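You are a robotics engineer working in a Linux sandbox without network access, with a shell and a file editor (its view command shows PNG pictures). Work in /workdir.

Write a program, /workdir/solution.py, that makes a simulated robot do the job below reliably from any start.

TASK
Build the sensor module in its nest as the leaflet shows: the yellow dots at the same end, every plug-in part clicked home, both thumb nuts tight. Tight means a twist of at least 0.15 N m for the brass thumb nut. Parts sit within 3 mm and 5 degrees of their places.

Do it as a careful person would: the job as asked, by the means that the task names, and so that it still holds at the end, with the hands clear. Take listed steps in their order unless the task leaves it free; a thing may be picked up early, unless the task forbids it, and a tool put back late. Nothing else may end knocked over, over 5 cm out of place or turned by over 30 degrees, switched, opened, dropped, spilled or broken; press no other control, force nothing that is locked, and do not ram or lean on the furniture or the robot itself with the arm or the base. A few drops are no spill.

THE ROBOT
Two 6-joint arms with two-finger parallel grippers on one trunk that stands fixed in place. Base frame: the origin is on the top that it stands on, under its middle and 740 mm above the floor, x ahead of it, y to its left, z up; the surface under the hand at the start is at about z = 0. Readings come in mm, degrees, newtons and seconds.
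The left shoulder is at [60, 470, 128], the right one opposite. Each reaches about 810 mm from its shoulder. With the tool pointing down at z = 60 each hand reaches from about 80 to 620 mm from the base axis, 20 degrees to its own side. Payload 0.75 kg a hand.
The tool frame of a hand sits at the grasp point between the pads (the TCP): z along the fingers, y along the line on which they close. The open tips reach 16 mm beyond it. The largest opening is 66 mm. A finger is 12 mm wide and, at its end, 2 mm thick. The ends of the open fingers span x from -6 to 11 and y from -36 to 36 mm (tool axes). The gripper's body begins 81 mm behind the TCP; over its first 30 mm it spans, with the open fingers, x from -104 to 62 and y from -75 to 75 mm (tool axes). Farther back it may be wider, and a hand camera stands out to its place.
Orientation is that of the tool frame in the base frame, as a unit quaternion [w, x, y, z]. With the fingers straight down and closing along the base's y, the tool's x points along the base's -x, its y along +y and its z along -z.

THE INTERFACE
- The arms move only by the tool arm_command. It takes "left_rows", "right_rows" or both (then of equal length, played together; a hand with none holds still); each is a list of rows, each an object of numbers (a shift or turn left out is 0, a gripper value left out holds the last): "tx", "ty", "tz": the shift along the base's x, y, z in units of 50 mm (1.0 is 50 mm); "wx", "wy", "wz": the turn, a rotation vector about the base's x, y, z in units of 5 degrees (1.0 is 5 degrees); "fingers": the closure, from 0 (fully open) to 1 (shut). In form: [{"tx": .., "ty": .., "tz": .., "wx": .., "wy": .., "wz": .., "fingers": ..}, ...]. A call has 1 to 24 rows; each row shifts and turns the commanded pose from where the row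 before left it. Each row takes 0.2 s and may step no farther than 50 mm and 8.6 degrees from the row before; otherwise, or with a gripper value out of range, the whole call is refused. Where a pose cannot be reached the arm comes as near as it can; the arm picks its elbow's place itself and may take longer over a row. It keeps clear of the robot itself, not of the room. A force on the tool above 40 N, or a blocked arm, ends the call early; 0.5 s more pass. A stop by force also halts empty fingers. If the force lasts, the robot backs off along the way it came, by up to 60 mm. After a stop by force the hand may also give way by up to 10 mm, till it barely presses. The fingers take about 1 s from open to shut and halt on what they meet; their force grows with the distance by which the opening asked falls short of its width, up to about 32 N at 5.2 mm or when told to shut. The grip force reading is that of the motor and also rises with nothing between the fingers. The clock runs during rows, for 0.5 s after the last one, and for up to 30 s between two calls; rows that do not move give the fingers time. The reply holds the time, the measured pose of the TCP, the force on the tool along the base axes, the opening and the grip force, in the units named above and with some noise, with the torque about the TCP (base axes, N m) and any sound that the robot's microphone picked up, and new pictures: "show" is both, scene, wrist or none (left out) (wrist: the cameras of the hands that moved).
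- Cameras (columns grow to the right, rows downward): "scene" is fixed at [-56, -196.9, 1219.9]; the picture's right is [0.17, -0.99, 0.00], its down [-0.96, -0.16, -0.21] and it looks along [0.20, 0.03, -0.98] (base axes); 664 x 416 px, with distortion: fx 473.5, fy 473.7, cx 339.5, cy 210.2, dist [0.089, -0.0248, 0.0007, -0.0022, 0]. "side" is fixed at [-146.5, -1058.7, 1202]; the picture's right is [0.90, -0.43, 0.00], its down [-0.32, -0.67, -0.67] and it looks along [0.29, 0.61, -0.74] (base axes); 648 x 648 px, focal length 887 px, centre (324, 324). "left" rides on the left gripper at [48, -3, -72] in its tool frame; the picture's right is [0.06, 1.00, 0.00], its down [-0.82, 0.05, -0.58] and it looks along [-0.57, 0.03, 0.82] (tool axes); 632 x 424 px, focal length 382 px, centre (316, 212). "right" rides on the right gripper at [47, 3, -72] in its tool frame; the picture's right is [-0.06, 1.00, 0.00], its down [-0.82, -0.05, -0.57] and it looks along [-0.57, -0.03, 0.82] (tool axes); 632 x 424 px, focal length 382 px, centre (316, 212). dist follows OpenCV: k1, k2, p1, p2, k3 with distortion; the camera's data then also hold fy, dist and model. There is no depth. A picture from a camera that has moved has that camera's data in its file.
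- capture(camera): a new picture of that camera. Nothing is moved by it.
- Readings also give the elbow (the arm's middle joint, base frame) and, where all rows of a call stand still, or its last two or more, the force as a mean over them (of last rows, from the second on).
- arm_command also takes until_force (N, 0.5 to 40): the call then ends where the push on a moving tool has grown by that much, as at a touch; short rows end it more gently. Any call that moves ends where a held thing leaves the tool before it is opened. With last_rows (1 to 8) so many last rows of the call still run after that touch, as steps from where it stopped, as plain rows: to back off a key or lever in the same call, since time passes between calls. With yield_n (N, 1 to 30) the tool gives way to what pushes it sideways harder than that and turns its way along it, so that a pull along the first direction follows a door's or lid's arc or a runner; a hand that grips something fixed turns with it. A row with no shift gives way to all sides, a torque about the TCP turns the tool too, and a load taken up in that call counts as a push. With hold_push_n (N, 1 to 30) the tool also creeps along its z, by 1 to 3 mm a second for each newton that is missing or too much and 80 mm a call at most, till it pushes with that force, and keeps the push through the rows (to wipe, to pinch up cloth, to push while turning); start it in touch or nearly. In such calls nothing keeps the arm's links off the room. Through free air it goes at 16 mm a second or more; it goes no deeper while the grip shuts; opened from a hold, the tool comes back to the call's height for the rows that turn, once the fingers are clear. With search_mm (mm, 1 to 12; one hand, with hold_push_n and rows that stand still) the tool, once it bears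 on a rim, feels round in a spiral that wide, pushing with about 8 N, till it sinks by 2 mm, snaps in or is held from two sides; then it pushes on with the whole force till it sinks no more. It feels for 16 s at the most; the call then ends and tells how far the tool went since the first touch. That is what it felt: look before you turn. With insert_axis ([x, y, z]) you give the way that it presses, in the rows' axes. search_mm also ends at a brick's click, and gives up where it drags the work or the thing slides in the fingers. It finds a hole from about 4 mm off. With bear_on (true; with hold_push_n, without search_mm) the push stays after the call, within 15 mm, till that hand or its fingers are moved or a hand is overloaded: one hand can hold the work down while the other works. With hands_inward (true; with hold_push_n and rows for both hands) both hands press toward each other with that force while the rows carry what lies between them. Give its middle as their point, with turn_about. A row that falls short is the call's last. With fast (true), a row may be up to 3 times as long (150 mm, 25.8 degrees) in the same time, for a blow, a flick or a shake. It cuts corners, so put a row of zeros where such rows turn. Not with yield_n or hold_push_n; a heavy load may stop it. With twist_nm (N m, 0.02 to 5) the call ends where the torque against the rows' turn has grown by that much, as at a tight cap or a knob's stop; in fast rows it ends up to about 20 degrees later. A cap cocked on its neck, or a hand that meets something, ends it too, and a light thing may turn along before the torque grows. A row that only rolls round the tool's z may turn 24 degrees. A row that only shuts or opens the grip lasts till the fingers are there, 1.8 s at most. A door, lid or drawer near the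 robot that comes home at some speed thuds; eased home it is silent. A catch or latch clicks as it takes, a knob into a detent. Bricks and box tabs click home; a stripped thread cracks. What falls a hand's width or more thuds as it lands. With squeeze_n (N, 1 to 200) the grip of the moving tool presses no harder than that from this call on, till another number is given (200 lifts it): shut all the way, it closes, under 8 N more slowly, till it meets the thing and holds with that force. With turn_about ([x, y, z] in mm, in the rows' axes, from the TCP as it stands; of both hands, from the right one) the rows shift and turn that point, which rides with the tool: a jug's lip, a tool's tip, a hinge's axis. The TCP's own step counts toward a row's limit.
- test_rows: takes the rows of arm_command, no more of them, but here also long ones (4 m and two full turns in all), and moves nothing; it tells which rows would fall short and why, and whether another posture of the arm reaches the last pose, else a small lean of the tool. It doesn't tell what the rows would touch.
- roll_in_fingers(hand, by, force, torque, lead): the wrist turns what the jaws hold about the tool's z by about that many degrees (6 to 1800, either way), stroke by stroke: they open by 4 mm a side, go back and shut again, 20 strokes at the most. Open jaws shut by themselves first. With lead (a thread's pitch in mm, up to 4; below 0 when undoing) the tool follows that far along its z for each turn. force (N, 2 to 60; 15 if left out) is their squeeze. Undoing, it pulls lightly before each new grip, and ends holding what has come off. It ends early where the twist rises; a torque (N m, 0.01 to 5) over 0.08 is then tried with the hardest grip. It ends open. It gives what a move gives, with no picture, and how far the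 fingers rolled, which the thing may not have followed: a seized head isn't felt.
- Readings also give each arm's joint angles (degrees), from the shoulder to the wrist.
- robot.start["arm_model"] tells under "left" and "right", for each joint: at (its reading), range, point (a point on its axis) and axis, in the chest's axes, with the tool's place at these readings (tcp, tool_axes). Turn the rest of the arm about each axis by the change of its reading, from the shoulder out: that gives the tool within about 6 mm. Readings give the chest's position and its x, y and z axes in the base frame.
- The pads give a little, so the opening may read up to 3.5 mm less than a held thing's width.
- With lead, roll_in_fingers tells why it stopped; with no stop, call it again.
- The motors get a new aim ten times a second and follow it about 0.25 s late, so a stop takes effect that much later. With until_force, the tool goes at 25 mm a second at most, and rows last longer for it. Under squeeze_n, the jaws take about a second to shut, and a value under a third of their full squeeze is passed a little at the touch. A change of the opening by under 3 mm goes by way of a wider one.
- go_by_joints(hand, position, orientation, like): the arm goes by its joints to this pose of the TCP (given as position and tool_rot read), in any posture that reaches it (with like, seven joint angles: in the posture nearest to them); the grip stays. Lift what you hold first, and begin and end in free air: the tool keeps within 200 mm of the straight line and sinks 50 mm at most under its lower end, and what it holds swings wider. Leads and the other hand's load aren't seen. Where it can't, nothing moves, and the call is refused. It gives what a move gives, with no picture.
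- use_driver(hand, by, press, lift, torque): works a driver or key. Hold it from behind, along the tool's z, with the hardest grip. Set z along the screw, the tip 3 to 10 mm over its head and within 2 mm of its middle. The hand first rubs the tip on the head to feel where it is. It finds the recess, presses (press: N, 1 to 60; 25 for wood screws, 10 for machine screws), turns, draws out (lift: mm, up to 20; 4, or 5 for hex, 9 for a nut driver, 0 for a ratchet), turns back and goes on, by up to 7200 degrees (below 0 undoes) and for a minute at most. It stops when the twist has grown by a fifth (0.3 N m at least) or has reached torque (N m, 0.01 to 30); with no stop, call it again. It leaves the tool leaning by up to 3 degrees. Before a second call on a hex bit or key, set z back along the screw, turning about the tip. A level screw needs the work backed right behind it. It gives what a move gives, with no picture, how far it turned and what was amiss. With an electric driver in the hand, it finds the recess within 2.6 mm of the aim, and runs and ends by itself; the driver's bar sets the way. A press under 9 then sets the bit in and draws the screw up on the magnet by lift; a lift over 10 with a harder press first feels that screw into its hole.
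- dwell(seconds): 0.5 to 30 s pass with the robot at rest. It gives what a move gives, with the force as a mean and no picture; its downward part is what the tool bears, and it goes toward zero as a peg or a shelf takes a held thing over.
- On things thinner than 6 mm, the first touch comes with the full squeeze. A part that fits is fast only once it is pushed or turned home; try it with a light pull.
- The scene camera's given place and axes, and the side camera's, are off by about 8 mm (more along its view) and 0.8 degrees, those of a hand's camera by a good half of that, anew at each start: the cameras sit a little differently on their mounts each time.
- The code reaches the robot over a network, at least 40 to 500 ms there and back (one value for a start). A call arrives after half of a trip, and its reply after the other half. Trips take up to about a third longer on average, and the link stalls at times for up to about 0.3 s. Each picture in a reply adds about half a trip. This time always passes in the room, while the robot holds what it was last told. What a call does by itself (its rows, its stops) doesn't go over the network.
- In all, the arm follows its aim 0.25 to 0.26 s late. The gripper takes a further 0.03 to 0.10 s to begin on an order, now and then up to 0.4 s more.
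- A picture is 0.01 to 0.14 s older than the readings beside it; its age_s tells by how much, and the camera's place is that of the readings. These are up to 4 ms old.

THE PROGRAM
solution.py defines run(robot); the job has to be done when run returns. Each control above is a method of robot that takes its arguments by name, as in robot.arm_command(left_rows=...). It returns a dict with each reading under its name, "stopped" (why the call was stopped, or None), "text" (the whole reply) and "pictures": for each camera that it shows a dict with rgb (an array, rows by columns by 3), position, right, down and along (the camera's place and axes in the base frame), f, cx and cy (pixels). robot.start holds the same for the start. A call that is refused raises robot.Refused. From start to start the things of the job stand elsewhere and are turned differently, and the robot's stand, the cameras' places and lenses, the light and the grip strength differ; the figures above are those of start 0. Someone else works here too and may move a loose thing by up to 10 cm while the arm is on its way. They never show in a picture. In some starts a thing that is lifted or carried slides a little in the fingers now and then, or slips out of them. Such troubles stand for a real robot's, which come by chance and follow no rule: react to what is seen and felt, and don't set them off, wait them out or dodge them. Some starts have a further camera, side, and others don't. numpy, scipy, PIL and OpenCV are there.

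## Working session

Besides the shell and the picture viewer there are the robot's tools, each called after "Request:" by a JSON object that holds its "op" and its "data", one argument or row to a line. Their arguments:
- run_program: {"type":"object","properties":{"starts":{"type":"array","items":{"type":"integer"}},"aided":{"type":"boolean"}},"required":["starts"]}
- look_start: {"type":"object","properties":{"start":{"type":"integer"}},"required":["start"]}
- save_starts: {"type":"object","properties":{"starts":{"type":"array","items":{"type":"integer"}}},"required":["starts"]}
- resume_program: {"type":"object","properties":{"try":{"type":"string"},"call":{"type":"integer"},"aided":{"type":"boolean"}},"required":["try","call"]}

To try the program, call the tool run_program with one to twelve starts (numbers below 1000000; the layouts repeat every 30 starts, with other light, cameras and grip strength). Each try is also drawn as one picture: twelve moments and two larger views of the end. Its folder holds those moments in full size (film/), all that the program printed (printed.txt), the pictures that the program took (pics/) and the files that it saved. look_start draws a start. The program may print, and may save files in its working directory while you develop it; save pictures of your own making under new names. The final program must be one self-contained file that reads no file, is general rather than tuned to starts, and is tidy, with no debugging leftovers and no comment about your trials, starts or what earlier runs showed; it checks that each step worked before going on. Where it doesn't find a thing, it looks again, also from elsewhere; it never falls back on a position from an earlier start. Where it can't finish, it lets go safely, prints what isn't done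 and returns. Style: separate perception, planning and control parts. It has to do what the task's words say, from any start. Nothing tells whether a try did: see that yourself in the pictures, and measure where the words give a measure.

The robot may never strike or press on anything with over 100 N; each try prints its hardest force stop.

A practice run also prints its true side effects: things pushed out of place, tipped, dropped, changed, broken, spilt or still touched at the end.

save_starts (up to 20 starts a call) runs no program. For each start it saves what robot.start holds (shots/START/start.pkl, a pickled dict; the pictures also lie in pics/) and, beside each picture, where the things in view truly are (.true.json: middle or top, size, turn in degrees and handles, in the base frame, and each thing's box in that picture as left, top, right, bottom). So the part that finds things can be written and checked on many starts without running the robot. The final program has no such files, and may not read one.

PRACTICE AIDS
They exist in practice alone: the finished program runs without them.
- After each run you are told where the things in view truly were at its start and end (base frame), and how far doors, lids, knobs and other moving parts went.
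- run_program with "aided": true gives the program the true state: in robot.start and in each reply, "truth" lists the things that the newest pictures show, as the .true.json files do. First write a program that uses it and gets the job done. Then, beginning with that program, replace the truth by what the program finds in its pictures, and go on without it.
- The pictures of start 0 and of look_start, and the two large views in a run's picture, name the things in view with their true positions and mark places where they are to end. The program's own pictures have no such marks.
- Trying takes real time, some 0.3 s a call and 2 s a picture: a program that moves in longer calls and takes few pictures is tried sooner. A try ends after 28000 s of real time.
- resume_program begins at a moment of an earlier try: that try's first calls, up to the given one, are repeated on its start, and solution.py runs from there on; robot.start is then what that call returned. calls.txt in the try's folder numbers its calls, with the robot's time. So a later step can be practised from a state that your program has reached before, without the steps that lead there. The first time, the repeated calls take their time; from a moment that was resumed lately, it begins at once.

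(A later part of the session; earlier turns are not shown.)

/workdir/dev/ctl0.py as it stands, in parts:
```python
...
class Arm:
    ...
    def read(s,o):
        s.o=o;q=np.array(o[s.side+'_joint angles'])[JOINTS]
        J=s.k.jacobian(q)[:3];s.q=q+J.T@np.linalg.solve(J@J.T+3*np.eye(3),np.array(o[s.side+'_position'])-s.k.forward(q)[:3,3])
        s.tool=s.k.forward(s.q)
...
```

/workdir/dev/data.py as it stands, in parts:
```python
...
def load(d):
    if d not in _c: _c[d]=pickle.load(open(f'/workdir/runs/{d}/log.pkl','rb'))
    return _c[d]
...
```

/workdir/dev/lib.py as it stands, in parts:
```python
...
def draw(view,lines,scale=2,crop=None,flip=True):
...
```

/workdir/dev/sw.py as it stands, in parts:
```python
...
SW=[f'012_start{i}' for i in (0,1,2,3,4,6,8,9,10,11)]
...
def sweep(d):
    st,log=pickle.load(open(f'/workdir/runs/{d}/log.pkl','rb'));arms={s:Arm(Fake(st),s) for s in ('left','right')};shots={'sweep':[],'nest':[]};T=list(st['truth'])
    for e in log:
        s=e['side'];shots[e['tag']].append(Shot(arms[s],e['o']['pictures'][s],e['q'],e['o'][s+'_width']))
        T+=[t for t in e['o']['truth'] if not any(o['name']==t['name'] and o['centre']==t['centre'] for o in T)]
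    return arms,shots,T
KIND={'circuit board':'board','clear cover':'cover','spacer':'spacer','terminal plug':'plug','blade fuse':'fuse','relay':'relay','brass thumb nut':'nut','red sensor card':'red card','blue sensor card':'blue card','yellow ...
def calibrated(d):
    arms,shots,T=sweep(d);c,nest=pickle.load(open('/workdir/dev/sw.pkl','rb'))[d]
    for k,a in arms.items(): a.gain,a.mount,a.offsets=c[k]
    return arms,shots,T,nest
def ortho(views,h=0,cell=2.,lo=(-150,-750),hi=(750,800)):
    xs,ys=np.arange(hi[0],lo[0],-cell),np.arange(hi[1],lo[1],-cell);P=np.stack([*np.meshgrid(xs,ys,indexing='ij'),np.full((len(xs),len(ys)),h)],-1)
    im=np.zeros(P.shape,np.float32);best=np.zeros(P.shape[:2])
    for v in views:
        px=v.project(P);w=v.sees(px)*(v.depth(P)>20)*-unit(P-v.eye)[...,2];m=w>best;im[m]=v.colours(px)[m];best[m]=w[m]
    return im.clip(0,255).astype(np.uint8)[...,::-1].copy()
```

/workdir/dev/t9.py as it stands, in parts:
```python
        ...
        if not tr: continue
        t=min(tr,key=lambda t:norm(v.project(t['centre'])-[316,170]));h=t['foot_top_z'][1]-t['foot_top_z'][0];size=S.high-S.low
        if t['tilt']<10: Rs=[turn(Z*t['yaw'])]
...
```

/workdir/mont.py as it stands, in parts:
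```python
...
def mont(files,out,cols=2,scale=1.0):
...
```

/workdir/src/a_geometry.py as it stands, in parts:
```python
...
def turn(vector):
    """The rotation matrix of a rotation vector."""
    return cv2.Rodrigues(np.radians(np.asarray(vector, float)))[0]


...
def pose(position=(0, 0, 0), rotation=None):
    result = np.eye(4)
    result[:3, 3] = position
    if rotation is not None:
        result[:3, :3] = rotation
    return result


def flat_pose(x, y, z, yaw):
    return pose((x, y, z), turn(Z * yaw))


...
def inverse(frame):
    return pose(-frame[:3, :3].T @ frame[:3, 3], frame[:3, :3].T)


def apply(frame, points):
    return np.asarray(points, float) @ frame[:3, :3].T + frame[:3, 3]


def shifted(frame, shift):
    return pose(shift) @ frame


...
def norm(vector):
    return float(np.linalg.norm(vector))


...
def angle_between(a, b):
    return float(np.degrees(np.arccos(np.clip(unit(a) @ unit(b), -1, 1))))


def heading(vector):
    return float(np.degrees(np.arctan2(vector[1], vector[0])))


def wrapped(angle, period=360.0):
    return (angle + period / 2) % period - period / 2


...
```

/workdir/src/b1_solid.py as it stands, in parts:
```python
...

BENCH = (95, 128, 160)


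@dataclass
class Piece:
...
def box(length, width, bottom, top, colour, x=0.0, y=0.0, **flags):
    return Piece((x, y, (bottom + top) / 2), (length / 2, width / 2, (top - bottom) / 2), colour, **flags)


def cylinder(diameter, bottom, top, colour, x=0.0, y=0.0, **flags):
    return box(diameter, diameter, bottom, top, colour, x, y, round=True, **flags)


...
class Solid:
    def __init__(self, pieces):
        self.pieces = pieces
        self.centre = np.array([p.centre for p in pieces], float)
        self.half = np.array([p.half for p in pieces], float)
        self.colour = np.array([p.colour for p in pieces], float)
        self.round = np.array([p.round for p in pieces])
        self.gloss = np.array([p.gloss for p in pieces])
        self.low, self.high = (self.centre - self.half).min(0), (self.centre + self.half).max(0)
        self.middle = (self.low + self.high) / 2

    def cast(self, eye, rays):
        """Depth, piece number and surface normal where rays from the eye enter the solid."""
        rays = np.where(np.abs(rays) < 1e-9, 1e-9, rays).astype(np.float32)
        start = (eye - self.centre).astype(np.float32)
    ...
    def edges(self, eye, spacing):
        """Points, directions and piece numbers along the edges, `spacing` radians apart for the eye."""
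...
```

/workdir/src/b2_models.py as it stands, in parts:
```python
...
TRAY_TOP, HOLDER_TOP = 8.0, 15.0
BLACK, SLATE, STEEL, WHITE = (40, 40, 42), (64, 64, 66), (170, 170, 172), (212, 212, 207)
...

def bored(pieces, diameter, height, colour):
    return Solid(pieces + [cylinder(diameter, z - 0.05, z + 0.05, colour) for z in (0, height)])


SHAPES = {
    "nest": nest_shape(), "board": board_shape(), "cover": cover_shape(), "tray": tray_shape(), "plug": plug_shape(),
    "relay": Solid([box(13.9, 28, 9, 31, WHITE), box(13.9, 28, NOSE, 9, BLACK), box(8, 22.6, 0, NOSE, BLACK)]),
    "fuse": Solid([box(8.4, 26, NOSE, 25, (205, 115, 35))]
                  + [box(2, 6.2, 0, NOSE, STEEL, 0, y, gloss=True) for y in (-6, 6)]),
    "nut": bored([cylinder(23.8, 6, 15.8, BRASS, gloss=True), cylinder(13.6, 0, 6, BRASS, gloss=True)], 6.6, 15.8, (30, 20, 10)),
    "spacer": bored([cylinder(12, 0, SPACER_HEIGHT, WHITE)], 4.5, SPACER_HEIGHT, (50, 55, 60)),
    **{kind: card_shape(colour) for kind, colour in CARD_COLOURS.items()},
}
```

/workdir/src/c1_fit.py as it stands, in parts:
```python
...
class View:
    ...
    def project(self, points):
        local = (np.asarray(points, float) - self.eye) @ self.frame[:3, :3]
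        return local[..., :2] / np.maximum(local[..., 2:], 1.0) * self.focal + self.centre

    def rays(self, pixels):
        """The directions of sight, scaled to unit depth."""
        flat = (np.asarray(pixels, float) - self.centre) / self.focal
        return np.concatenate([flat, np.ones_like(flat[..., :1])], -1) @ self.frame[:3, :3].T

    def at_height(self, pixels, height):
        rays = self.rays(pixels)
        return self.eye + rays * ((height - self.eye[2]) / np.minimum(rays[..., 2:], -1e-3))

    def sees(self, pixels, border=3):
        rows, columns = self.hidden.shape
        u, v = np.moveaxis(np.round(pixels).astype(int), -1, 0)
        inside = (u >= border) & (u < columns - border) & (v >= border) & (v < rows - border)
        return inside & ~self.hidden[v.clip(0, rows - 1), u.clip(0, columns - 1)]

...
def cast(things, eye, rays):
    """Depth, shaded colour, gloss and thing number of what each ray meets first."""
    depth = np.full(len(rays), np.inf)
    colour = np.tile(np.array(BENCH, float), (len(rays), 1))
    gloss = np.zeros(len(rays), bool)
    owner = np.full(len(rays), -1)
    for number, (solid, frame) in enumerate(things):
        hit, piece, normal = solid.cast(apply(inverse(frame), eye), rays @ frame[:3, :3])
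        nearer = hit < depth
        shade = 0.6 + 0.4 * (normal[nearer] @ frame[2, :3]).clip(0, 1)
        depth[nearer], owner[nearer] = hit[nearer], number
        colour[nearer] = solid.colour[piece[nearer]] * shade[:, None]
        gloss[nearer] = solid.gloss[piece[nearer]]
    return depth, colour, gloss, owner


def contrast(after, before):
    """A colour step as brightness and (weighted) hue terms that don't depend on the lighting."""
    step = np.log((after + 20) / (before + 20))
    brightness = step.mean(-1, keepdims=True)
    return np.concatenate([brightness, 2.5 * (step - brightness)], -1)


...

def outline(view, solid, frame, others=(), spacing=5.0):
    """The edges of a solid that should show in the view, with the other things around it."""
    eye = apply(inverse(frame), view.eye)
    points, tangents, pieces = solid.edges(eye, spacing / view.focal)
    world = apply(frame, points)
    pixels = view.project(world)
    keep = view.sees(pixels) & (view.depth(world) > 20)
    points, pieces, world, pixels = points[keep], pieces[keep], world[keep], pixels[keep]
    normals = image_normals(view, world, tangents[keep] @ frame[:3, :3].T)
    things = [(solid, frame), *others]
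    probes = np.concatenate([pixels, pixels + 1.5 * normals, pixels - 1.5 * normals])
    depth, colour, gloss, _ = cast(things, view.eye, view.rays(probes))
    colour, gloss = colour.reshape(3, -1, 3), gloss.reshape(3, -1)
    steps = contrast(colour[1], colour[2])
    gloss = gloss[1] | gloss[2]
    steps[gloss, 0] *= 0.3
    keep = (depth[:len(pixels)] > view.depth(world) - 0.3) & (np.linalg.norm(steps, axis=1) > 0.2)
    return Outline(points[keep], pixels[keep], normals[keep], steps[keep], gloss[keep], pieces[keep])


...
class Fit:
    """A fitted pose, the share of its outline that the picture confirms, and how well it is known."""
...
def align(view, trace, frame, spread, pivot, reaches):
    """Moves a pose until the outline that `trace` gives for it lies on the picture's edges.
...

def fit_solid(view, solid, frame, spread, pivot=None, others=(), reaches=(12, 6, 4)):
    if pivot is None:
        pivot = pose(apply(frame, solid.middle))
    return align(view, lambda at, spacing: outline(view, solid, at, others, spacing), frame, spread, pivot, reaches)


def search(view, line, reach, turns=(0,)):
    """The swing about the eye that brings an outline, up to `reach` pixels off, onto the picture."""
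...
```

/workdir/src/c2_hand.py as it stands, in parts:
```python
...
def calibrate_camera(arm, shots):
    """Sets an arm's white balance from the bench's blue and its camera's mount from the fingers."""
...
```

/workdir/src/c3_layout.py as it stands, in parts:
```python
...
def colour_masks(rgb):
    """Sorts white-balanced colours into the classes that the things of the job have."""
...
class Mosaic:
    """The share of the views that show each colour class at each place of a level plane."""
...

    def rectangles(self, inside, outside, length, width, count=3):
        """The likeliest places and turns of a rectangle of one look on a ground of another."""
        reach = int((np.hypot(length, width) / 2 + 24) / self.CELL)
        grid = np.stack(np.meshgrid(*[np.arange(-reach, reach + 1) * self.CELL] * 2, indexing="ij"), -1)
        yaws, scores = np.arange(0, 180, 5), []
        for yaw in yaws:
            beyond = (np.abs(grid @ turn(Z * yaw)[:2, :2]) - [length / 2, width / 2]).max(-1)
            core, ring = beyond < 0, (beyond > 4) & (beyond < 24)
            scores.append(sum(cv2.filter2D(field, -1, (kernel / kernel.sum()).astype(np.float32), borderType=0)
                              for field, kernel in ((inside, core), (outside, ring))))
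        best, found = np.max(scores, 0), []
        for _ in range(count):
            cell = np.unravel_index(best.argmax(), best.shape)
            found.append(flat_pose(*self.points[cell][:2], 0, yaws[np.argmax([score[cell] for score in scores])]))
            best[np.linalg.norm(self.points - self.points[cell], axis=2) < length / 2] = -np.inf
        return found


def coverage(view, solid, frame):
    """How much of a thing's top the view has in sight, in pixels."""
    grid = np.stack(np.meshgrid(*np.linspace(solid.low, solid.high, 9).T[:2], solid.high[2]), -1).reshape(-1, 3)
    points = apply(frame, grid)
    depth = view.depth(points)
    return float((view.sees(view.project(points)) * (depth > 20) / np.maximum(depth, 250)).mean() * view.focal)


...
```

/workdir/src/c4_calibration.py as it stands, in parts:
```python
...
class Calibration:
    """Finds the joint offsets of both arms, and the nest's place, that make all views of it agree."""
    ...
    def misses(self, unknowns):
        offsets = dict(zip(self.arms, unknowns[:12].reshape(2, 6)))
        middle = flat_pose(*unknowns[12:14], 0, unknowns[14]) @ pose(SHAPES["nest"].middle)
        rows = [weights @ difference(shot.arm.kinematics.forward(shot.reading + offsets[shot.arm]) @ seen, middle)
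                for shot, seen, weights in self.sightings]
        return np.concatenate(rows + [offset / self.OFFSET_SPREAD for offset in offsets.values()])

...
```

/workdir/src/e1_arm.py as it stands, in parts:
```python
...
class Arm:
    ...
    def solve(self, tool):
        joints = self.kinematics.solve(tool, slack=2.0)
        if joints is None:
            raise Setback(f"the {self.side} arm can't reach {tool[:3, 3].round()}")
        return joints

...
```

View /tmp/a.png

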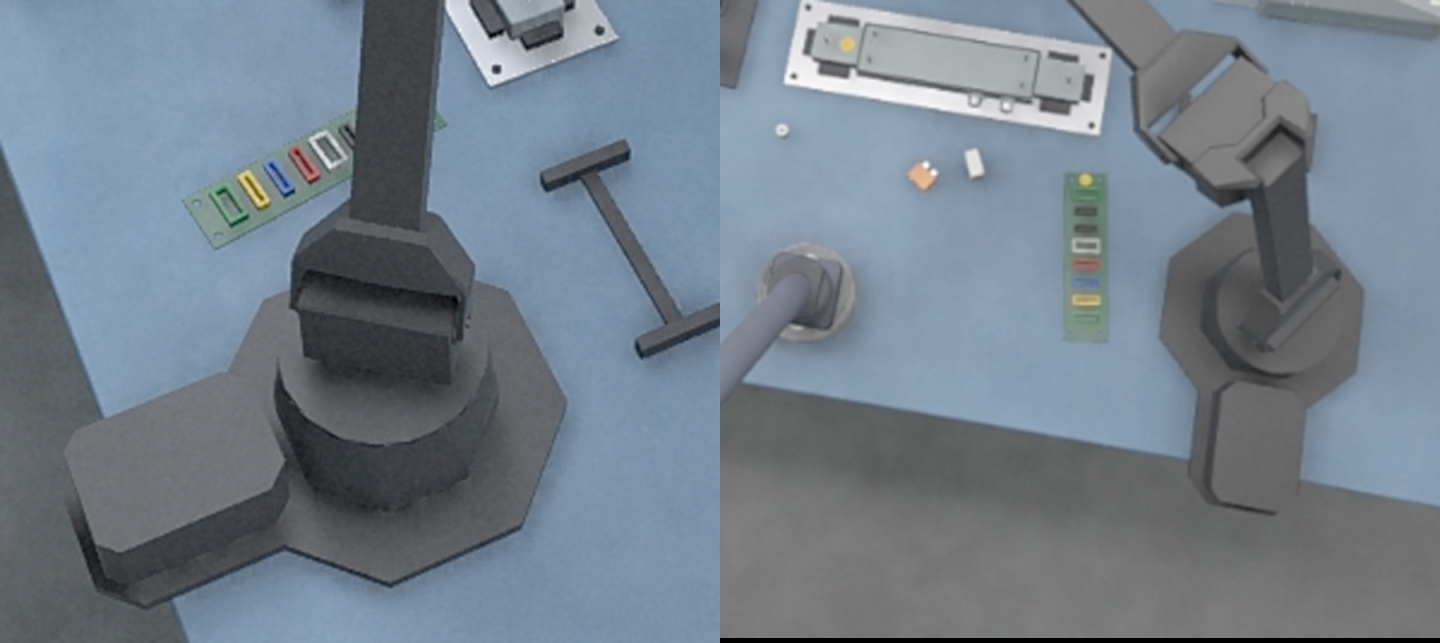

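```bash
cd /workdir && python3 - <<'E'
import re
s=open('src/b1_solid.py').read()
s=s.replace('''        self.middle = (self.low + self.high) / 2
''','''        self.middle = (self.low + self.high) / 2
        self.hulls = [centre + half * (DRUM if piece.round else CUBE)
                      for piece, centre, half in zip(pieces, self.centre, self.half)]
        self.corners = np.concatenate(self.hulls)
''')
s=s.replace('''BENCH = (95, 128, 160)
''','''BENCH = (95, 128, 160)
CUBE = np.array(list(itertools.product((-1, 1), repeat=3)), float)
DRUM = np.array([[np.cos(a), np.sin(a), z] for a in np.radians(np.arange(0, 360, 22.5)) for z in (-1, 1)])
''')
open('src/b1_solid.py','w').write(s)
s=open('src/b2_models.py').read()
s=s.replace('''def bored(''','''def leaflet_shape():
    return Solid([box(15, 420, 0, 26 * step + 26, WHITE, 15 * step + 7.5) for step in range(10)]
                 + [box(40, 420, 0, 260, WHITE, 170)])


def bored(''')
s=s.replace('''    **{kind: card''','''    "leaflet": leaflet_shape(),
    "mast": Solid([cylinder(106, 0, 12, STEEL), cylinder(84, 0, 70, SLATE), cylinder(44, 0, 1200, SLATE)]),
    "arm base": Solid([cylinder(222, 0, 6, BLACK), cylinder(136, 0, 160, BLACK), box(130, 100, 0, 65, BLACK, -130)]),
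    **{kind: card''')
s+='''

@dataclass(eq=False)
class Thing:
    kind: str
    frame: np.ndarray

    @property
    def solid(self):
        return SHAPES[self.kind]

    @property
    def middle(self):
        return apply(self.frame, self.solid.middle)

    @property
    def corners(self):
        return apply(self.frame, self.solid.corners)

    def distance(self, points):
        return self.solid.distance(apply(inverse(self.frame), np.reshape(points, (-1, 3))))
'''
open('src/b2_models.py','w').write(s)
s=open('src/c1_fit.py').read()
s=s.replace('''    for number, (solid, frame) in enumerate(things):
        hit, piece''','''    for number, thing in enumerate(things):
        solid, frame = thing.solid, thing.frame
        hit, piece''')
s=s.replace('''def outline(view, solid, frame, others=(), spacing=5.0):
    """The edges of a solid that should show in the view, with the other things around it."""
    eye = apply(inverse(frame), view.eye)
    points, tangents, pieces = solid.edges(eye, spacing / view.focal)''','''def outline(view, thing, others=(), spacing=5.0):
    """The edges of a thing that should show in the view, with the other things around it."""
    frame = thing.frame
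    points, tangents, pieces = thing.solid.edges(apply(inverse(frame), view.eye), spacing / view.focal)''')
s=s.replace("    things = [(solid, frame), *others]\n","").replace("cast(things, view.eye, view.rays(probes))","cast([thing, *others], view.eye, view.rays(probes))")
s=s.replace('''def fit_solid(view, solid, frame, spread, pivot=None, others=(), reaches=(12, 6, 4)):
    if pivot is None:
        pivot = pose(apply(frame, solid.middle))
    return align(view, lambda at, spacing: outline(view, solid, at, others, spacing), frame, spread, pivot, reaches)
''','''def overlapping(view, thing, others, margin=15):
    """Those of the other things that show near a thing in the picture."""
    def bounds(of):
        pixels = view.project(of.corners)
        return pixels.min(0), pixels.max(0)

    low, high = bounds(thing)
    return [other for other, (begin, end) in ((other, bounds(other)) for other in others if other is not thing)
            if (begin < high + margin).all() and (end > low - margin).all()]


def fit_thing(view, thing, spread, others=(), pivot=None, reaches=(12, 6, 4)):
    others = overlapping(view, thing, others)
    return align(view, lambda at, spacing: outline(view, Thing(thing.kind, at), others, spacing), thing.frame,
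                 spread, pose(thing.middle) if pivot is None else pivot, reaches)
''')
open('src/c1_fit.py','w').write(s)
s=open('src/c3_layout.py').read()
i=s.index('def coverage')
s=s[:i]+'''def coverage(view, thing):
    """How much of a thing's top the view has in sight, weighted by its size in the picture."""
    solid = thing.solid
    grid = np.stack(np.meshgrid(*np.linspace(solid.low, solid.high, 9).T[:2], solid.high[2]), -1).reshape(-1, 3)
    points = apply(thing.frame, grid)
    depth = view.depth(points)
    return float((view.sees(view.project(points)) * (depth > 20) / np.maximum(depth, 250)).mean() * view.focal)


def locate(view, thing, others=(), reach=70, spread=(15, 15, 15, 5, 5, 5), turns=range(-8, 9, 2)):
    """Fits a thing whose place in the picture is only roughly known."""
    others = overlapping(view, thing, others)
    frame = search(view, outline(view, thing, others, 7), reach, turns) @ thing.frame
    return fit_thing(view, Thing(thing.kind, frame), spread, others, reaches=(14, 8, 5, 4))


# kind: height at which it is looked for, its colours, the size of that patch, the turns that it may have
LARGE = {"nest": (12, ("light",), 350, 100, (0, 180)), "tray": (8, ("dark",), 209, 219, (0, 90, 180, 270)),
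         "board": (4, ("green",), 180, 46, (0, 180)), "cover": (30, ("clear",), 230, 66, (0,))}


def find_large(kind, views, known=(), spread=(15, 15, 15, 5, 5, 5)):
    """The best fit of a large thing and the view that gave it, leaving out the places of known things."""
    height, colours, length, width, turns = LARGE[kind]
    mosaic = Mosaic(views, height)
    inside = sum(mosaic.share[name] for name in colours)
    for other in known:
        inside[mosaic.under(other, 5)] = 0
    best = Fit(np.eye(4)), None
    for place in mosaic.rectangles(inside, mosaic.share["bench"] - inside, length, width):
        for yaw in turns:
            thing = Thing(kind, place @ flat_pose(0, 0, 0, yaw) @ pose(-SHAPES[kind].middle * [1, 1, 0]))
            view = max(views, key=lambda view: coverage(view, thing))
            fit = locate(view, thing, known, 45, spread)
            if fit.count > 100 and fit.support > best[0].support:
                best = fit, view
        if best[0].support > 0.55:
            break
    return best
'''
s=s.replace('''    def rectangles(''','''    def under(self, thing, margin):
        local = apply(inverse(thing.frame), self.points)[..., :2]
        return ((local > thing.solid.low[:2] - margin) & (local < thing.solid.high[:2] + margin)).all(-1)

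    def rectangles(''')
open('src/c3_layout.py','w').write(s)
E
cd dev && cat > t16.py <<'E'
from sw import *
res={}
for d in SW:
    t=time.time();arms,shots,T=sweep(d)
    for a in arms.values(): calibrate_camera(a,[s for s in shots['sweep'] if s.arm is a])
    t1=time.time();views=[s.view() for s in shots['sweep']];fit,v=find_large('nest',views);t2=time.time()
    C=Calibration(list(arms.values()));C.add(shots['sweep'][views.index(v)],fit);C.solve();sup=[]
    for s in shots['nest']+shots['sweep']:
        v=s.view();N=Thing('nest',C.nest)
        if angle_between(v.eye-N.middle,Z)>48 or coverage(v,N)<.5: continue
        f=locate(v,N,reach=90);sup.append(f.support)
        if f.support>.45: C.add(s,f);C.solve()
    print(d,'nest',round(fit.support,2),np.array(sup),C.nest[:2,3],round(heading(C.nest[:3,0]),1),'rms',np.sqrt(np.mean(C.misses(np.r_[arms['left'].offsets,arms['right'].offsets,C.nest[:2,3],heading(C.nest[:3,0])])**2)).round(2),np.round([t1-t,t2-t1,time.time()-t2],1))
    res[d]=({k:(a.gain,a.mount,a.offsets) for k,a in arms.items()},C.nest)
pickle.dump(res,open('sw.pkl','wb'))
E
python3 t16.py; cat > t19.py <<'E'
from sw import *
res={}
for d in SW:
    arms,shots,T,nest=calibrated(d);views=[s.view() for s in shots['sweep']];known=[Thing('nest',nest)];s=d
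    for k in ('tray','board','cover'):
        t=time.time();f,v=find_large(k,views,known,(15,15,2,.5,.5,5) if k!='board' else (15,15,8,8,8,5));th=Thing(k,f.frame);known.append(th)
        tr=[t_ for t_ in T if KIND[t_['name']]==('red card' if k=='tray' else k)]
        s+=f" | {k} {f.support:.2f} n{f.count} "+(str(((f.frame[:3,3] if k=='tray' else th.middle)-tr[0]['centre']).round())+f" y{wrapped(heading(f.frame[:3,0])-tr[0]['yaw']):.0f} t{angle_between(f.frame[:3,2],Z):.0f}" if tr else '?')
    print(s,round(time.time()-t,1));res[d]=[(k.kind,k.frame) for k in known]
pickle.dump(res,open('large.pkl','wb'))
E
python3 t19.py
```

```text
012_start0 nest 0.55 [0.69 0.73 0.76 0.67 0.67 0.6  0.55] [ 266.75 -101.03] -90.1 rms 0.98 [0.2 1.1 1.6]
012_start1 nest 0.68 [0.67 0.72 0.77 0.69 0.73 0.68 0.66] [ 212.5  -149.11] -89.8 rms 0.84 [0.2 0.8 1.8]
012_start2 nest 0.56 [0.58 0.67 0.69 0.68 0.68 0.57 0.56] [ 268.41 -102.31] -90.6 rms 0.76 [0.2 0.8 2. ]
012_start3 nest 0.68 [0.65 0.65 0.73 0.7  0.74 0.54 0.48 0.69 0.63] [220.2  -48.01] -89.8 rms 1.31 [0.2 0.8 2.4]
012_start4 nest 0.57 [0.64 0.7  0.72 0.68 0.72 0.55 0.57] [271.72   1.38] -89.4 rms 0.73 [0.2 0.7 1.7]
012_start6 nest 0.52 [0.71 0.74 0.72 0.67 0.66 0.6  0.52] [271.3   -2.05] -90.0 rms 0.68 [0.3 1.3 2.8]
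012_start8 nest 0.57 [0.71 0.74 0.77 0.7  0.73 0.61 0.57] [268.94   3.1 ] -89.9 rms 0.74 [0.3 1.2 2. ]
012_start9 nest 0.55 [0.66 0.69 0.72 0.67 0.73 0.55 0.62] [275.91  -0.5 ] -90.6 rms 0.73 [0.2 1.3 1.9]
012_start10 nest 0.56 [0.63 0.67 0.74 0.65 0.7  0.56] [267.22 -96.91] -89.7 rms 0.93 [0.2 0.9 1.9]
012_start11 nest 0.67 [0.69 0.74 0.75 0.72 0.73 0.64 0.67 0.61] [221.07 -46.91] -89.4 rms 0.78 [0.3 1.1 2.8]
012_start0 | tray 0.71 n438 [ -6.  -1. -25.] y90 t0 | board 0.49 n367 [-3. -2. -3.] y0 t1 | cover 0.52 n199 [-1. -1. -5.] y-179 t1 1.0
012_start1 | tray 0.69 n441 [ -8.   2. -25.] y90 t0 | board 0.63 n428 [-8. -0. -1.] y-0 t1 | cover 0.58 n273 [-6.  1. -3.] y-180 t1 0.9
012_start2 | tray 0.63 n384 [ -3.  -1. -25.] y89 t0 | board 0.60 n366 [-3. -1. -3.] y-1 t0 | cover 0.59 n271 [-4. -2. -3.] y180 t0 0.9
012_start3 | tray 0.64 n263 [  1.   1. -25.] y90 t0 | board 0.70 n407 [ 0.  0. -1.] y0 t1 | cover 0.62 n264 [ 2.  1. -2.] y0 t1 0.9
012_start4 | tray 0.69 n304 [ -0.  -0. -24.] y91 t0 | board 0.63 n448 [ 4. -2. -0.] y0 t3 | cover 0.72 n253 [ 6.  2. -4.] y0 t1 0.8
012_start6 | tray 0.69 n296 [  1.  -2. -24.] y90 t0 | board 0.49 n385 [ 2. -2. -3.] y0 t1 | cover 0.57 n255 [ 3. -1. -6.] y-180 t1 0.8
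012_start8 | tray 0.70 n343 [ -3.   5. -26.] y90 t0 | board 0.02 n429 [196. 863.   1.] y90 t5 | cover 0.54 n248 [ 2.  5. -4.] y179 t2 0.9
012_start9 | tray 0.65 n291 [  4.   1. -25.] y89 t1 | board 0.55 n340 [ 3.  0. -2.] y-1 t1 | cover 0.54 n263 [ 6.  1. -4.] y0 t1 0.7
012_start10 | tray 0.62 n376 [ -3.   2. -26.] y90 t0 | board 0.49 n355 [-3.  1. -2.] y1 t1 | cover 0.59 n236 [ 2.  3. -4.] y0 t2 0.7
012_start11 | tray 0.68 n292 [ -3.   3. -25.] y91 t0 | board 0.62 n441 [ 4.  3. -0.] y1 t1 | cover 0.57 n280 [ 4.  6. -3.] y-179 t1 0.6
```

```bash
cd /workdir && ls src dev | tr '\n' ' '
cat > src/c5_parts.py <<'E'
# =============================================================================
# Perception: the small parts
# =============================================================================

KINDS_OF_COLOUR = {"white": ("spacer", "relay"), "orange": ("fuse", "nut"), "yellow": ("nut", "yellow card"),
                   "green": ("plug",), "red": ("red card",), "blue": ("blue card",)}
ROUND = ("spacer", "nut")
FAN = np.array([[np.cos(a), np.sin(a)] for a in np.radians(np.arange(0, 360, 15))]).T


def resting_turns(kind):
    """The ways in which a small part can lie, each with the turn about the vertical after which it looks the same."""
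    if kind == "spacer":
        return [(np.eye(3), 15), (turn(Y * 90), 180)]
    if kind == "nut":
        return [(np.eye(3), 15), (turn(Y * 180), 15), (turn(Y * 90), 360), (turn(Y * 51), 360)]
    return [(np.eye(3), 180), (turn(Y * 90), 360), (turn(X * 90), 360), (turn(Y * 180), 180)]


def resting(kind, rotation, x, y, floor):
    """The pose of a part with its middle over a place and its lowest corner on a floor."""
    solid = SHAPES[kind]
    middle = rotation @ solid.middle
    return pose((x - middle[0], y - middle[1], floor - (solid.corners @ rotation[2]).min()), rotation)


def floor_under(point, things):
    return TRAY_TOP if any(t.kind == "tray" and t.distance([*point[:2], 4])[0] < 0 for t in things) else 0.0


@dataclass
class Blob:
    colour: str
    pixels: np.ndarray
    place: np.ndarray
    floor: float


def find_blobs(view, large):
    """Patches of a part's colour and size that none of the large things accounts for."""
    masks, blobs = colour_masks(view.smooth), []
    for colour in KINDS_OF_COLOUR:
        mask = cv2.morphologyEx((masks[colour] & ~view.hidden).astype(np.uint8), cv2.MORPH_OPEN, np.ones((2, 2), np.uint8))
        count, labels, stats, centres = cv2.connectedComponentsWithStats(
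            cv2.morphologyEx(mask, cv2.MORPH_CLOSE, np.ones((5, 5), np.uint8)))
        for label in np.flatnonzero(stats[1:, 4] >= 12) + 1:
            floor = floor_under(view.at_height(centres[label], 18.0), large)
            place = view.at_height(centres[label], floor + 10.0)
            scale = view.depth(place) / view.focal
            if not (50 < stats[label, 4] * scale ** 2 < 1900 and stats[label, 2:4].max() * scale < 62):
                continue
            pixels = np.argwhere(labels == label)[:, ::-1]
            hiding = [thing for thing in large if thing.kind != "tray"]
            covered = cast(hiding, view.eye, view.rays(pixels[::len(pixels) // 30 + 1]))[3] >= 0
            if covered.mean() < 0.6 and (place[:2] > AREA_LOW).all() and (place[:2] < AREA_HIGH).all():
                blobs.append(Blob(colour, pixels, place, floor))
    return blobs


def guesses(view, blob, kind):
    """For each way of resting, the poses whose coloured outline is most like the blob."""
    solid = SHAPES[kind]
    coloured = np.concatenate([hull for hull, piece in zip(solid.hulls, solid.pieces)
                               if piece.colour == solid.pieces[0].colour])
    extents = (blob.pixels @ FAN).max(0) + 0.5
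    for rotation, period in resting_turns(kind):
        ranked = []
        for yaw in range(0, period, 15):
            frame = resting(kind, turn(Z * yaw) @ rotation, *blob.place[:2], blob.floor)
            misses = extents - (view.project(apply(frame, coloured)) @ FAN).max(0)
            shift = FAN @ misses * 2 / len(misses)
            middle = apply(frame, solid.middle)
            frame = shifted(frame, view.at_height(view.project(middle) + shift, middle[2]) - middle)
            ranked.append((np.std(misses - shift @ FAN) + 0.5 * abs(misses.mean()), yaw, frame))
        ranked.sort(key=lambda entry: entry[0])
        taken = []
        for miss, yaw, frame in ranked:
            if len(taken) < period // 90 + (period < 90) and all(abs(wrapped(yaw - other, period)) > 50 for other in taken):
                taken.append(yaw)
                yield miss * view.depth(blob.place) / view.focal, Thing(kind, frame)


def unlikeness(view, thing, others, pixels):
    """How badly the picture agrees at these pixels with what it would show if the thing were there."""
    _, colour, gloss, _ = cast([thing, *others], view.eye, view.rays(pixels))
    steps = contrast(view.smooth[pixels[:, 1], pixels[:, 0]], colour)
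    steps[:, 0] *= np.where(gloss, 0.4, 0.7)
    return float((np.linalg.norm(steps, axis=1) - 0.12).clip(0, 0.45).mean())


def surroundings(view, middle, radius=25.0):
    size = radius * view.focal / view.depth(middle)
    steps = np.linspace(-size, size, 34)
    grid = np.stack(np.meshgrid(steps, steps), -1).reshape(-1, 2)
    pixels = np.round(grid[np.hypot(*grid.T) <= size] + view.project(middle)).astype(int)
    return pixels[view.sees(pixels)]


RESTING, LEANING = (4, 4, 0.7, 0.7, 0.7, 10), (4, 4, 4, 7, 7, 5)


def identify(view, blob, others, kinds=None, tries=8):
    """What a blob is and how it lies: the thing, the support of its outline and its unlikeness."""
    options = sorted((guess for kind in kinds or KINDS_OF_COLOUR[blob.colour] for guess in guesses(view, blob, kind)),
                     key=lambda guess: guess[0])
    others = overlapping(view, options[0][1], others, 30)
    pixels = surroundings(view, blob.place)
    results = []
    for miss, thing in options[:tries]:
        if miss < 2 * options[0][0] + 1.5:
            fit = fit_thing(view, thing, RESTING, others, reaches=(6, 4))
            thing = Thing(thing.kind, fit.frame)
            results.append((thing, fit.support, unlikeness(view, thing, others, pixels)))
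    return sorted(results, key=lambda result: result[2] - 0.05 * result[1])
E
cd dev && cat > t20.py <<'E'
from sw import *
L=pickle.load(open('large.pkl','rb'));tiles=[];tot=0;bad=0
for d in SW:
    arms,shots,T,nest=calibrated(d);large=[Thing(k,f) for k,f in L[d]]+[Thing('mast',np.eye(4))];t0=time.time();seen=set()
    for s in shots['sweep']:
        v=s.view()
        for b in find_blobs(v,large):
            if not(-60<b.place[0]<620 and -300<b.place[1]<680): continue
            tr=min(T,key=lambda t:norm(np.array(t['centre'])-b.place));e=norm(np.array(tr['centre'])-b.place)
            if e>25:
                if b.place[0]<430 or abs(b.place[1])>300:print(d,'false',b.colour,b.place.round(),len(b.pixels))
                continue
            r=identify(v,b,large);th,sup,un=r[0];seen.add(tuple(tr['centre']));tot+=1
            z=th.corners[:,2];ok=th.kind==KIND[tr['name']] and abs(z.max()-z.min()-np.diff(tr['foot_top_z'])[0])<3 and abs(angle_between(th.frame[:3,2],Z)-tr['tilt'])<20
            if not ok:
                bad+=1;p=v.project(b.place);ang=angle_between(v.eye-b.place,Z)
                print(d,len(tiles),b.colour,KIND[tr['name']],tr['tilt'],tr['foot_top_z'],'->',th.kind,round(angle_between(th.frame[:3,2],Z)),round(z.max()),f'{sup:.2f} {un:.3f} d{v.depth(b.place):.0f} a{ang:.0f}')
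                v.rgb=v.rgb.clip(0,255).astype(np.uint8);im=draw(v,[outline(v,th,large).pixels],4,(160,160,*p));cv2.putText(im,str(len(tiles)),(2,14),0,.5,(0,0,0),2);tiles.append(im)
    print(d,'missed',[(KIND[t['name']],t['centre']) for t in T if tuple(t['centre']) not in seen and KIND[t['name']] not in('board','cover')],round(time.time()-t0,1))
print(tot,bad);mont(tiles[:60],'/tmp/a.png',10)
E
python3 t20.py > /tmp/o.txt; grep -c false /tmp/o.txt; grep false /tmp/o.txt | head -20; grep -v false /tmp/o.txt | tail -70
```

```text
dev: __pycache__ an1.py an2.py board.pkl bundle.py cal.pkl ctl0.py data.py exp_cal.py exp_ctl.py exp_data.py exp_noise.py exp_sweep.py kin0.py large.pkl lib.py nest.pkl rect.py sw.pkl sw.py t1.py t10.py t11.py t12.py t13.py t14.py t15.py t16.py t17.py t18.py t19.py t2.py t3.py t4.py t5.py t6.py t7.py t8.py t9.py tray.pkl  src: a_geometry.py b1_solid.py b2_models.py c1_fit.py c2_hand.py c3_layout.py c4_calibration.py d_kinematics.py e1_arm.py 24
012_start0 false white [611. 631.  10.] 72
012_start1 false white [450. 631.  10.] 95
012_start1 false white [326. 628.  10.] 305
012_start1 false white [424. -45.  10.] 142
012_start2 false white [436. 633.  10.] 52
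012_start2 false white [274. 678.  10.] 90
012_start2 false white [-56. -27.  10.] 139
012_start3 false white [457. 663.  10.] 591
012_start4 false white [-57.  28.  10.] 43
012_start8 false yellow [ 144. -292.   10.] 187
012_start8 false green [ 131. -294.   10.] 1910
012_start8 false yellow [ 141. -292.   10.] 163
012_start8 false yellow [ 137. -293.   10.] 162
012_start8 false green [ 137. -277.   10.] 94
012_start9 false green [ 166. -203.   10.] 78
012_start10 false white [387. 644.  10.] 185
012_start10 false white [475. 673.  10.] 625
012_start10 false white [451. 605.  10.] 548
012_start10 false white [313.  72.  10.] 175
012_start10 false white [-57. -25.  10.] 108
012_start6 120 orange fuse 90 [0.0, 9.0] -> nut 90 24 0.59 0.148 d491 a43
012_start6 missed [] 3.7
012_start8 121 yellow yellow card 0 [9.0, 40.0] -> nut 51 33 0.44 0.150 d319 a24
012_start8 122 green plug 0 [8.0, 31.0] -> plug 90 21 0.32 0.191 d333 a33
012_start8 123 white plug 2 [8.0, 32.0] -> relay 90 36 0.18 0.178 d342 a15
012_start8 124 orange fuse 90 [0.0, 9.0] -> fuse 90 26 0.62 0.144 d444 a35
012_start8 125 yellow nut 0 [0.0, 16.0] -> nut 90 24 0.54 0.153 d431 a37
012_start8 126 green plug 0 [8.0, 31.0] -> plug 90 36 0.48 0.108 d378 a22
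012_start8 127 red red card 0 [9.0, 40.0] -> red card 180 39 0.85 0.173 d345 a25
012_start8 128 white plug 2 [8.0, 32.0] -> relay 0 39 0.42 0.173 d361 a6
012_start8 129 orange fuse 90 [0.0, 9.0] -> nut 51 25 0.57 0.158 d451 a38
012_start8 130 yellow yellow card 0 [9.0, 40.0] -> nut 90 32 0.67 0.155 d359 a6
012_start8 131 yellow nut 0 [0.0, 16.0] -> nut 90 24 0.57 0.131 d454 a37
012_start8 132 orange fuse 90 [0.0, 9.0] -> nut 51 25 0.56 0.163 d460 a39
012_start8 133 green plug 0 [8.0, 31.0] -> plug 90 36 0.44 0.122 d395 a26
012_start8 134 orange fuse 90 [0.0, 9.0] -> nut 51 25 0.41 0.074 d517 a50
012_start8 135 orange fuse 90 [0.0, 9.0] -> nut 51 25 0.52 0.174 d505 a52
012_start8 missed [('nut', [270.0, 501.0, 8.0])] 3.2
012_start9 136 white plug 0 [9.0, 32.0] -> spacer 90 20 0.20 0.232 d357 a25
012_start9 137 yellow yellow card 0 [9.0, 40.0] -> nut 90 32 0.43 0.150 d335 a24
012_start9 138 orange fuse 90 [0.0, 9.0] -> nut 51 25 0.19 0.120 d359 a38
012_start9 139 orange fuse 90 [0.0, 9.0] -> fuse 0 25 0.74 0.120 d462 a37
012_start9 140 yellow nut 0 [0.0, 16.0] -> nut 90 24 0.55 0.165 d455 a40
012_start9 141 yellow nut 0 [0.0, 16.0] -> nut 90 24 0.56 0.124 d464 a37
012_start9 142 red red card 0 [9.0, 40.0] -> red card 180 39 0.87 0.194 d368 a25
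012_start9 143 white relay 0 [8.0, 39.0] -> spacer 90 20 0.45 0.085 d377 a30
012_start9 144 yellow nut 0 [0.0, 16.0] -> nut 90 24 0.54 0.121 d447 a39
012_start9 145 yellow nut 0 [0.0, 16.0] -> nut 90 24 0.56 0.144 d467 a38
012_start9 146 green plug 0 [0.0, 23.0] -> plug 180 23 0.66 0.169 d455 a35
012_start9 147 red red card 0 [9.0, 40.0] -> red card 180 39 0.65 0.159 d383 a16
012_start9 148 white fuse 90 [0.0, 9.0] -> spacer 90 12 0.46 0.152 d415 a24
012_start9 149 orange fuse 90 [0.0, 9.0] -> nut 51 25 0.43 0.176 d416 a24
012_start9 150 white fuse 90 [0.0, 9.0] -> spacer 90 12 0.23 0.163 d405 a24
012_start9 151 white spacer 0 [0.0, 14.0] -> spacer 90 12 0.37 0.037 d492 a47
012_start9 152 yellow nut 0 [0.0, 16.0] -> nut 51 25 0.73 0.087 d518 a55
012_start9 153 white fuse 90 [0.0, 9.0] -> spacer 90 12 0.08 0.178 d486 a49
012_start9 missed [] 4.2
012_start10 154 blue blue card 0 [9.0, 40.0] -> blue card 180 39 0.62 0.259 d322 a32
012_start10 155 orange fuse 90 [0.0, 9.0] -> fuse 0 25 0.71 0.136 d439 a33
012_start10 156 yellow yellow card 0 [9.0, 40.0] -> nut 51 33 0.41 0.173 d344 a25
012_start10 157 yellow nut 0 [0.0, 16.0] -> nut 90 24 0.46 0.119 d455 a43
012_start10 158 yellow nut 0 [0.0, 16.0] -> nut 90 24 0.47 0.123 d478 a43
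012_start10 159 yellow nut 0 [0.0, 16.0] -> nut 90 24 0.54 0.133 d472 a45
012_start10 160 white spacer 0 [0.0, 14.0] -> spacer 90 12 0.62 0.031 d452 a42
012_start10 161 white spacer 0 [0.0, 14.0] -> spacer 90 12 0.53 0.031 d513 a50
012_start10 162 orange fuse 90 [0.0, 9.0] -> nut 51 25 0.64 0.197 d418 a42
012_start10 163 yellow nut 0 [0.0, 16.0] -> nut 90 24 0.44 0.118 d488 a45
012_start10 164 green plug 0 [8.0, 31.0] -> plug 90 21 0.33 0.143 d410 a42
012_start10 165 orange fuse 90 [0.0, 9.0] -> fuse 180 25 0.47 0.132 d441 a32
012_start10 166 white spacer 0 [0.0, 14.0] -> spacer 90 12 0.57 0.022 d444 a35
012_start10 167 white spacer 0 [0.0, 14.0] -> spacer 90 12 0.60 0.030 d503 a48
012_start10 168 red red card 0 [9.0, 40.0] -> red card 90 15 0.16 0.181 d517 a52
012_start10 missed [] 4.0
012_start11 169 yellow yellow card 0 [9.0, 40.0] -> yellow card 180 39 0.66 0.145 d340 a19
012_start11 170 yellow nut 0 [0.0, 16.0] -> nut 51 25 0.61 0.133 d432 a29
012_start11 171 yellow nut 0 [0.0, 16.0] -> nut 90 24 0.48 0.084 d429 a36
012_start11 172 red red card 0 [9.0, 40.0] -> red card 180 39 0.91 0.186 d343 a31
012_start11 173 yellow nut 0 [0.0, 16.0] -> nut 51 25 0.65 0.168 d430 a32
012_start11 174 orange fuse 90 [0.0, 9.0] -> nut 51 25 0.54 0.114 d415 a30
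012_start11 175 yellow yellow card 0 [9.0, 40.0] -> yellow card 90 36 0.61 0.127 d364 a8
012_start11 176 yellow nut 0 [0.0, 16.0] -> nut 90 24 0.50 0.174 d405 a39
012_start11 177 white fuse 90 [0.0, 9.0] -> spacer 90 12 0.32 0.159 d387 a12
012_start11 178 white fuse 90 [0.0, 9.0] -> spacer 90 12 0.19 0.170 d435 a30
012_start11 179 orange fuse 90 [0.0, 9.0] -> nut 90 24 0.53 0.160 d525 a53
012_start11 180 green plug 90 [0.0, 13.0] -> plug 180 23 0.33 0.226 d521 a50
012_start11 181 red red card 0 [9.0, 40.0] -> red card 90 15 0.27 0.162 d532 a54
012_start11 182 white fuse 90 [0.0, 9.0] -> spacer 90 12 0.55 0.153 d482 a43
012_start11 183 green plug 90 [0.0, 13.0] -> plug 180 23 0.42 0.209 d510 a51
012_start11 missed [] 5.7
502 184
```

View /tmp/a.png

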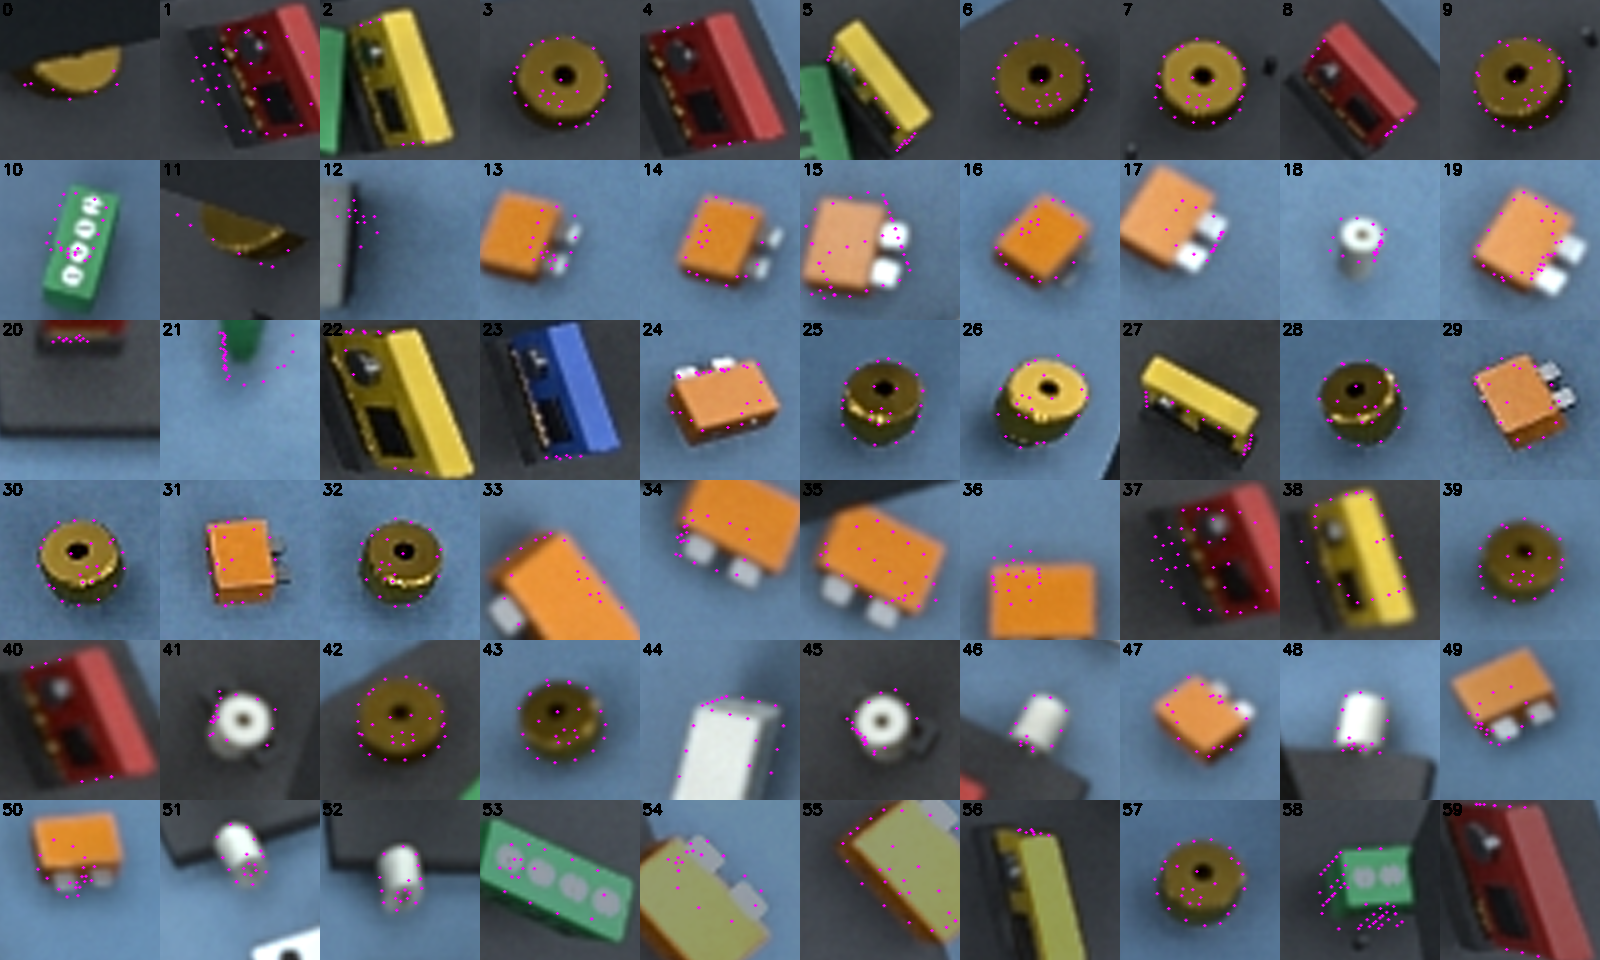

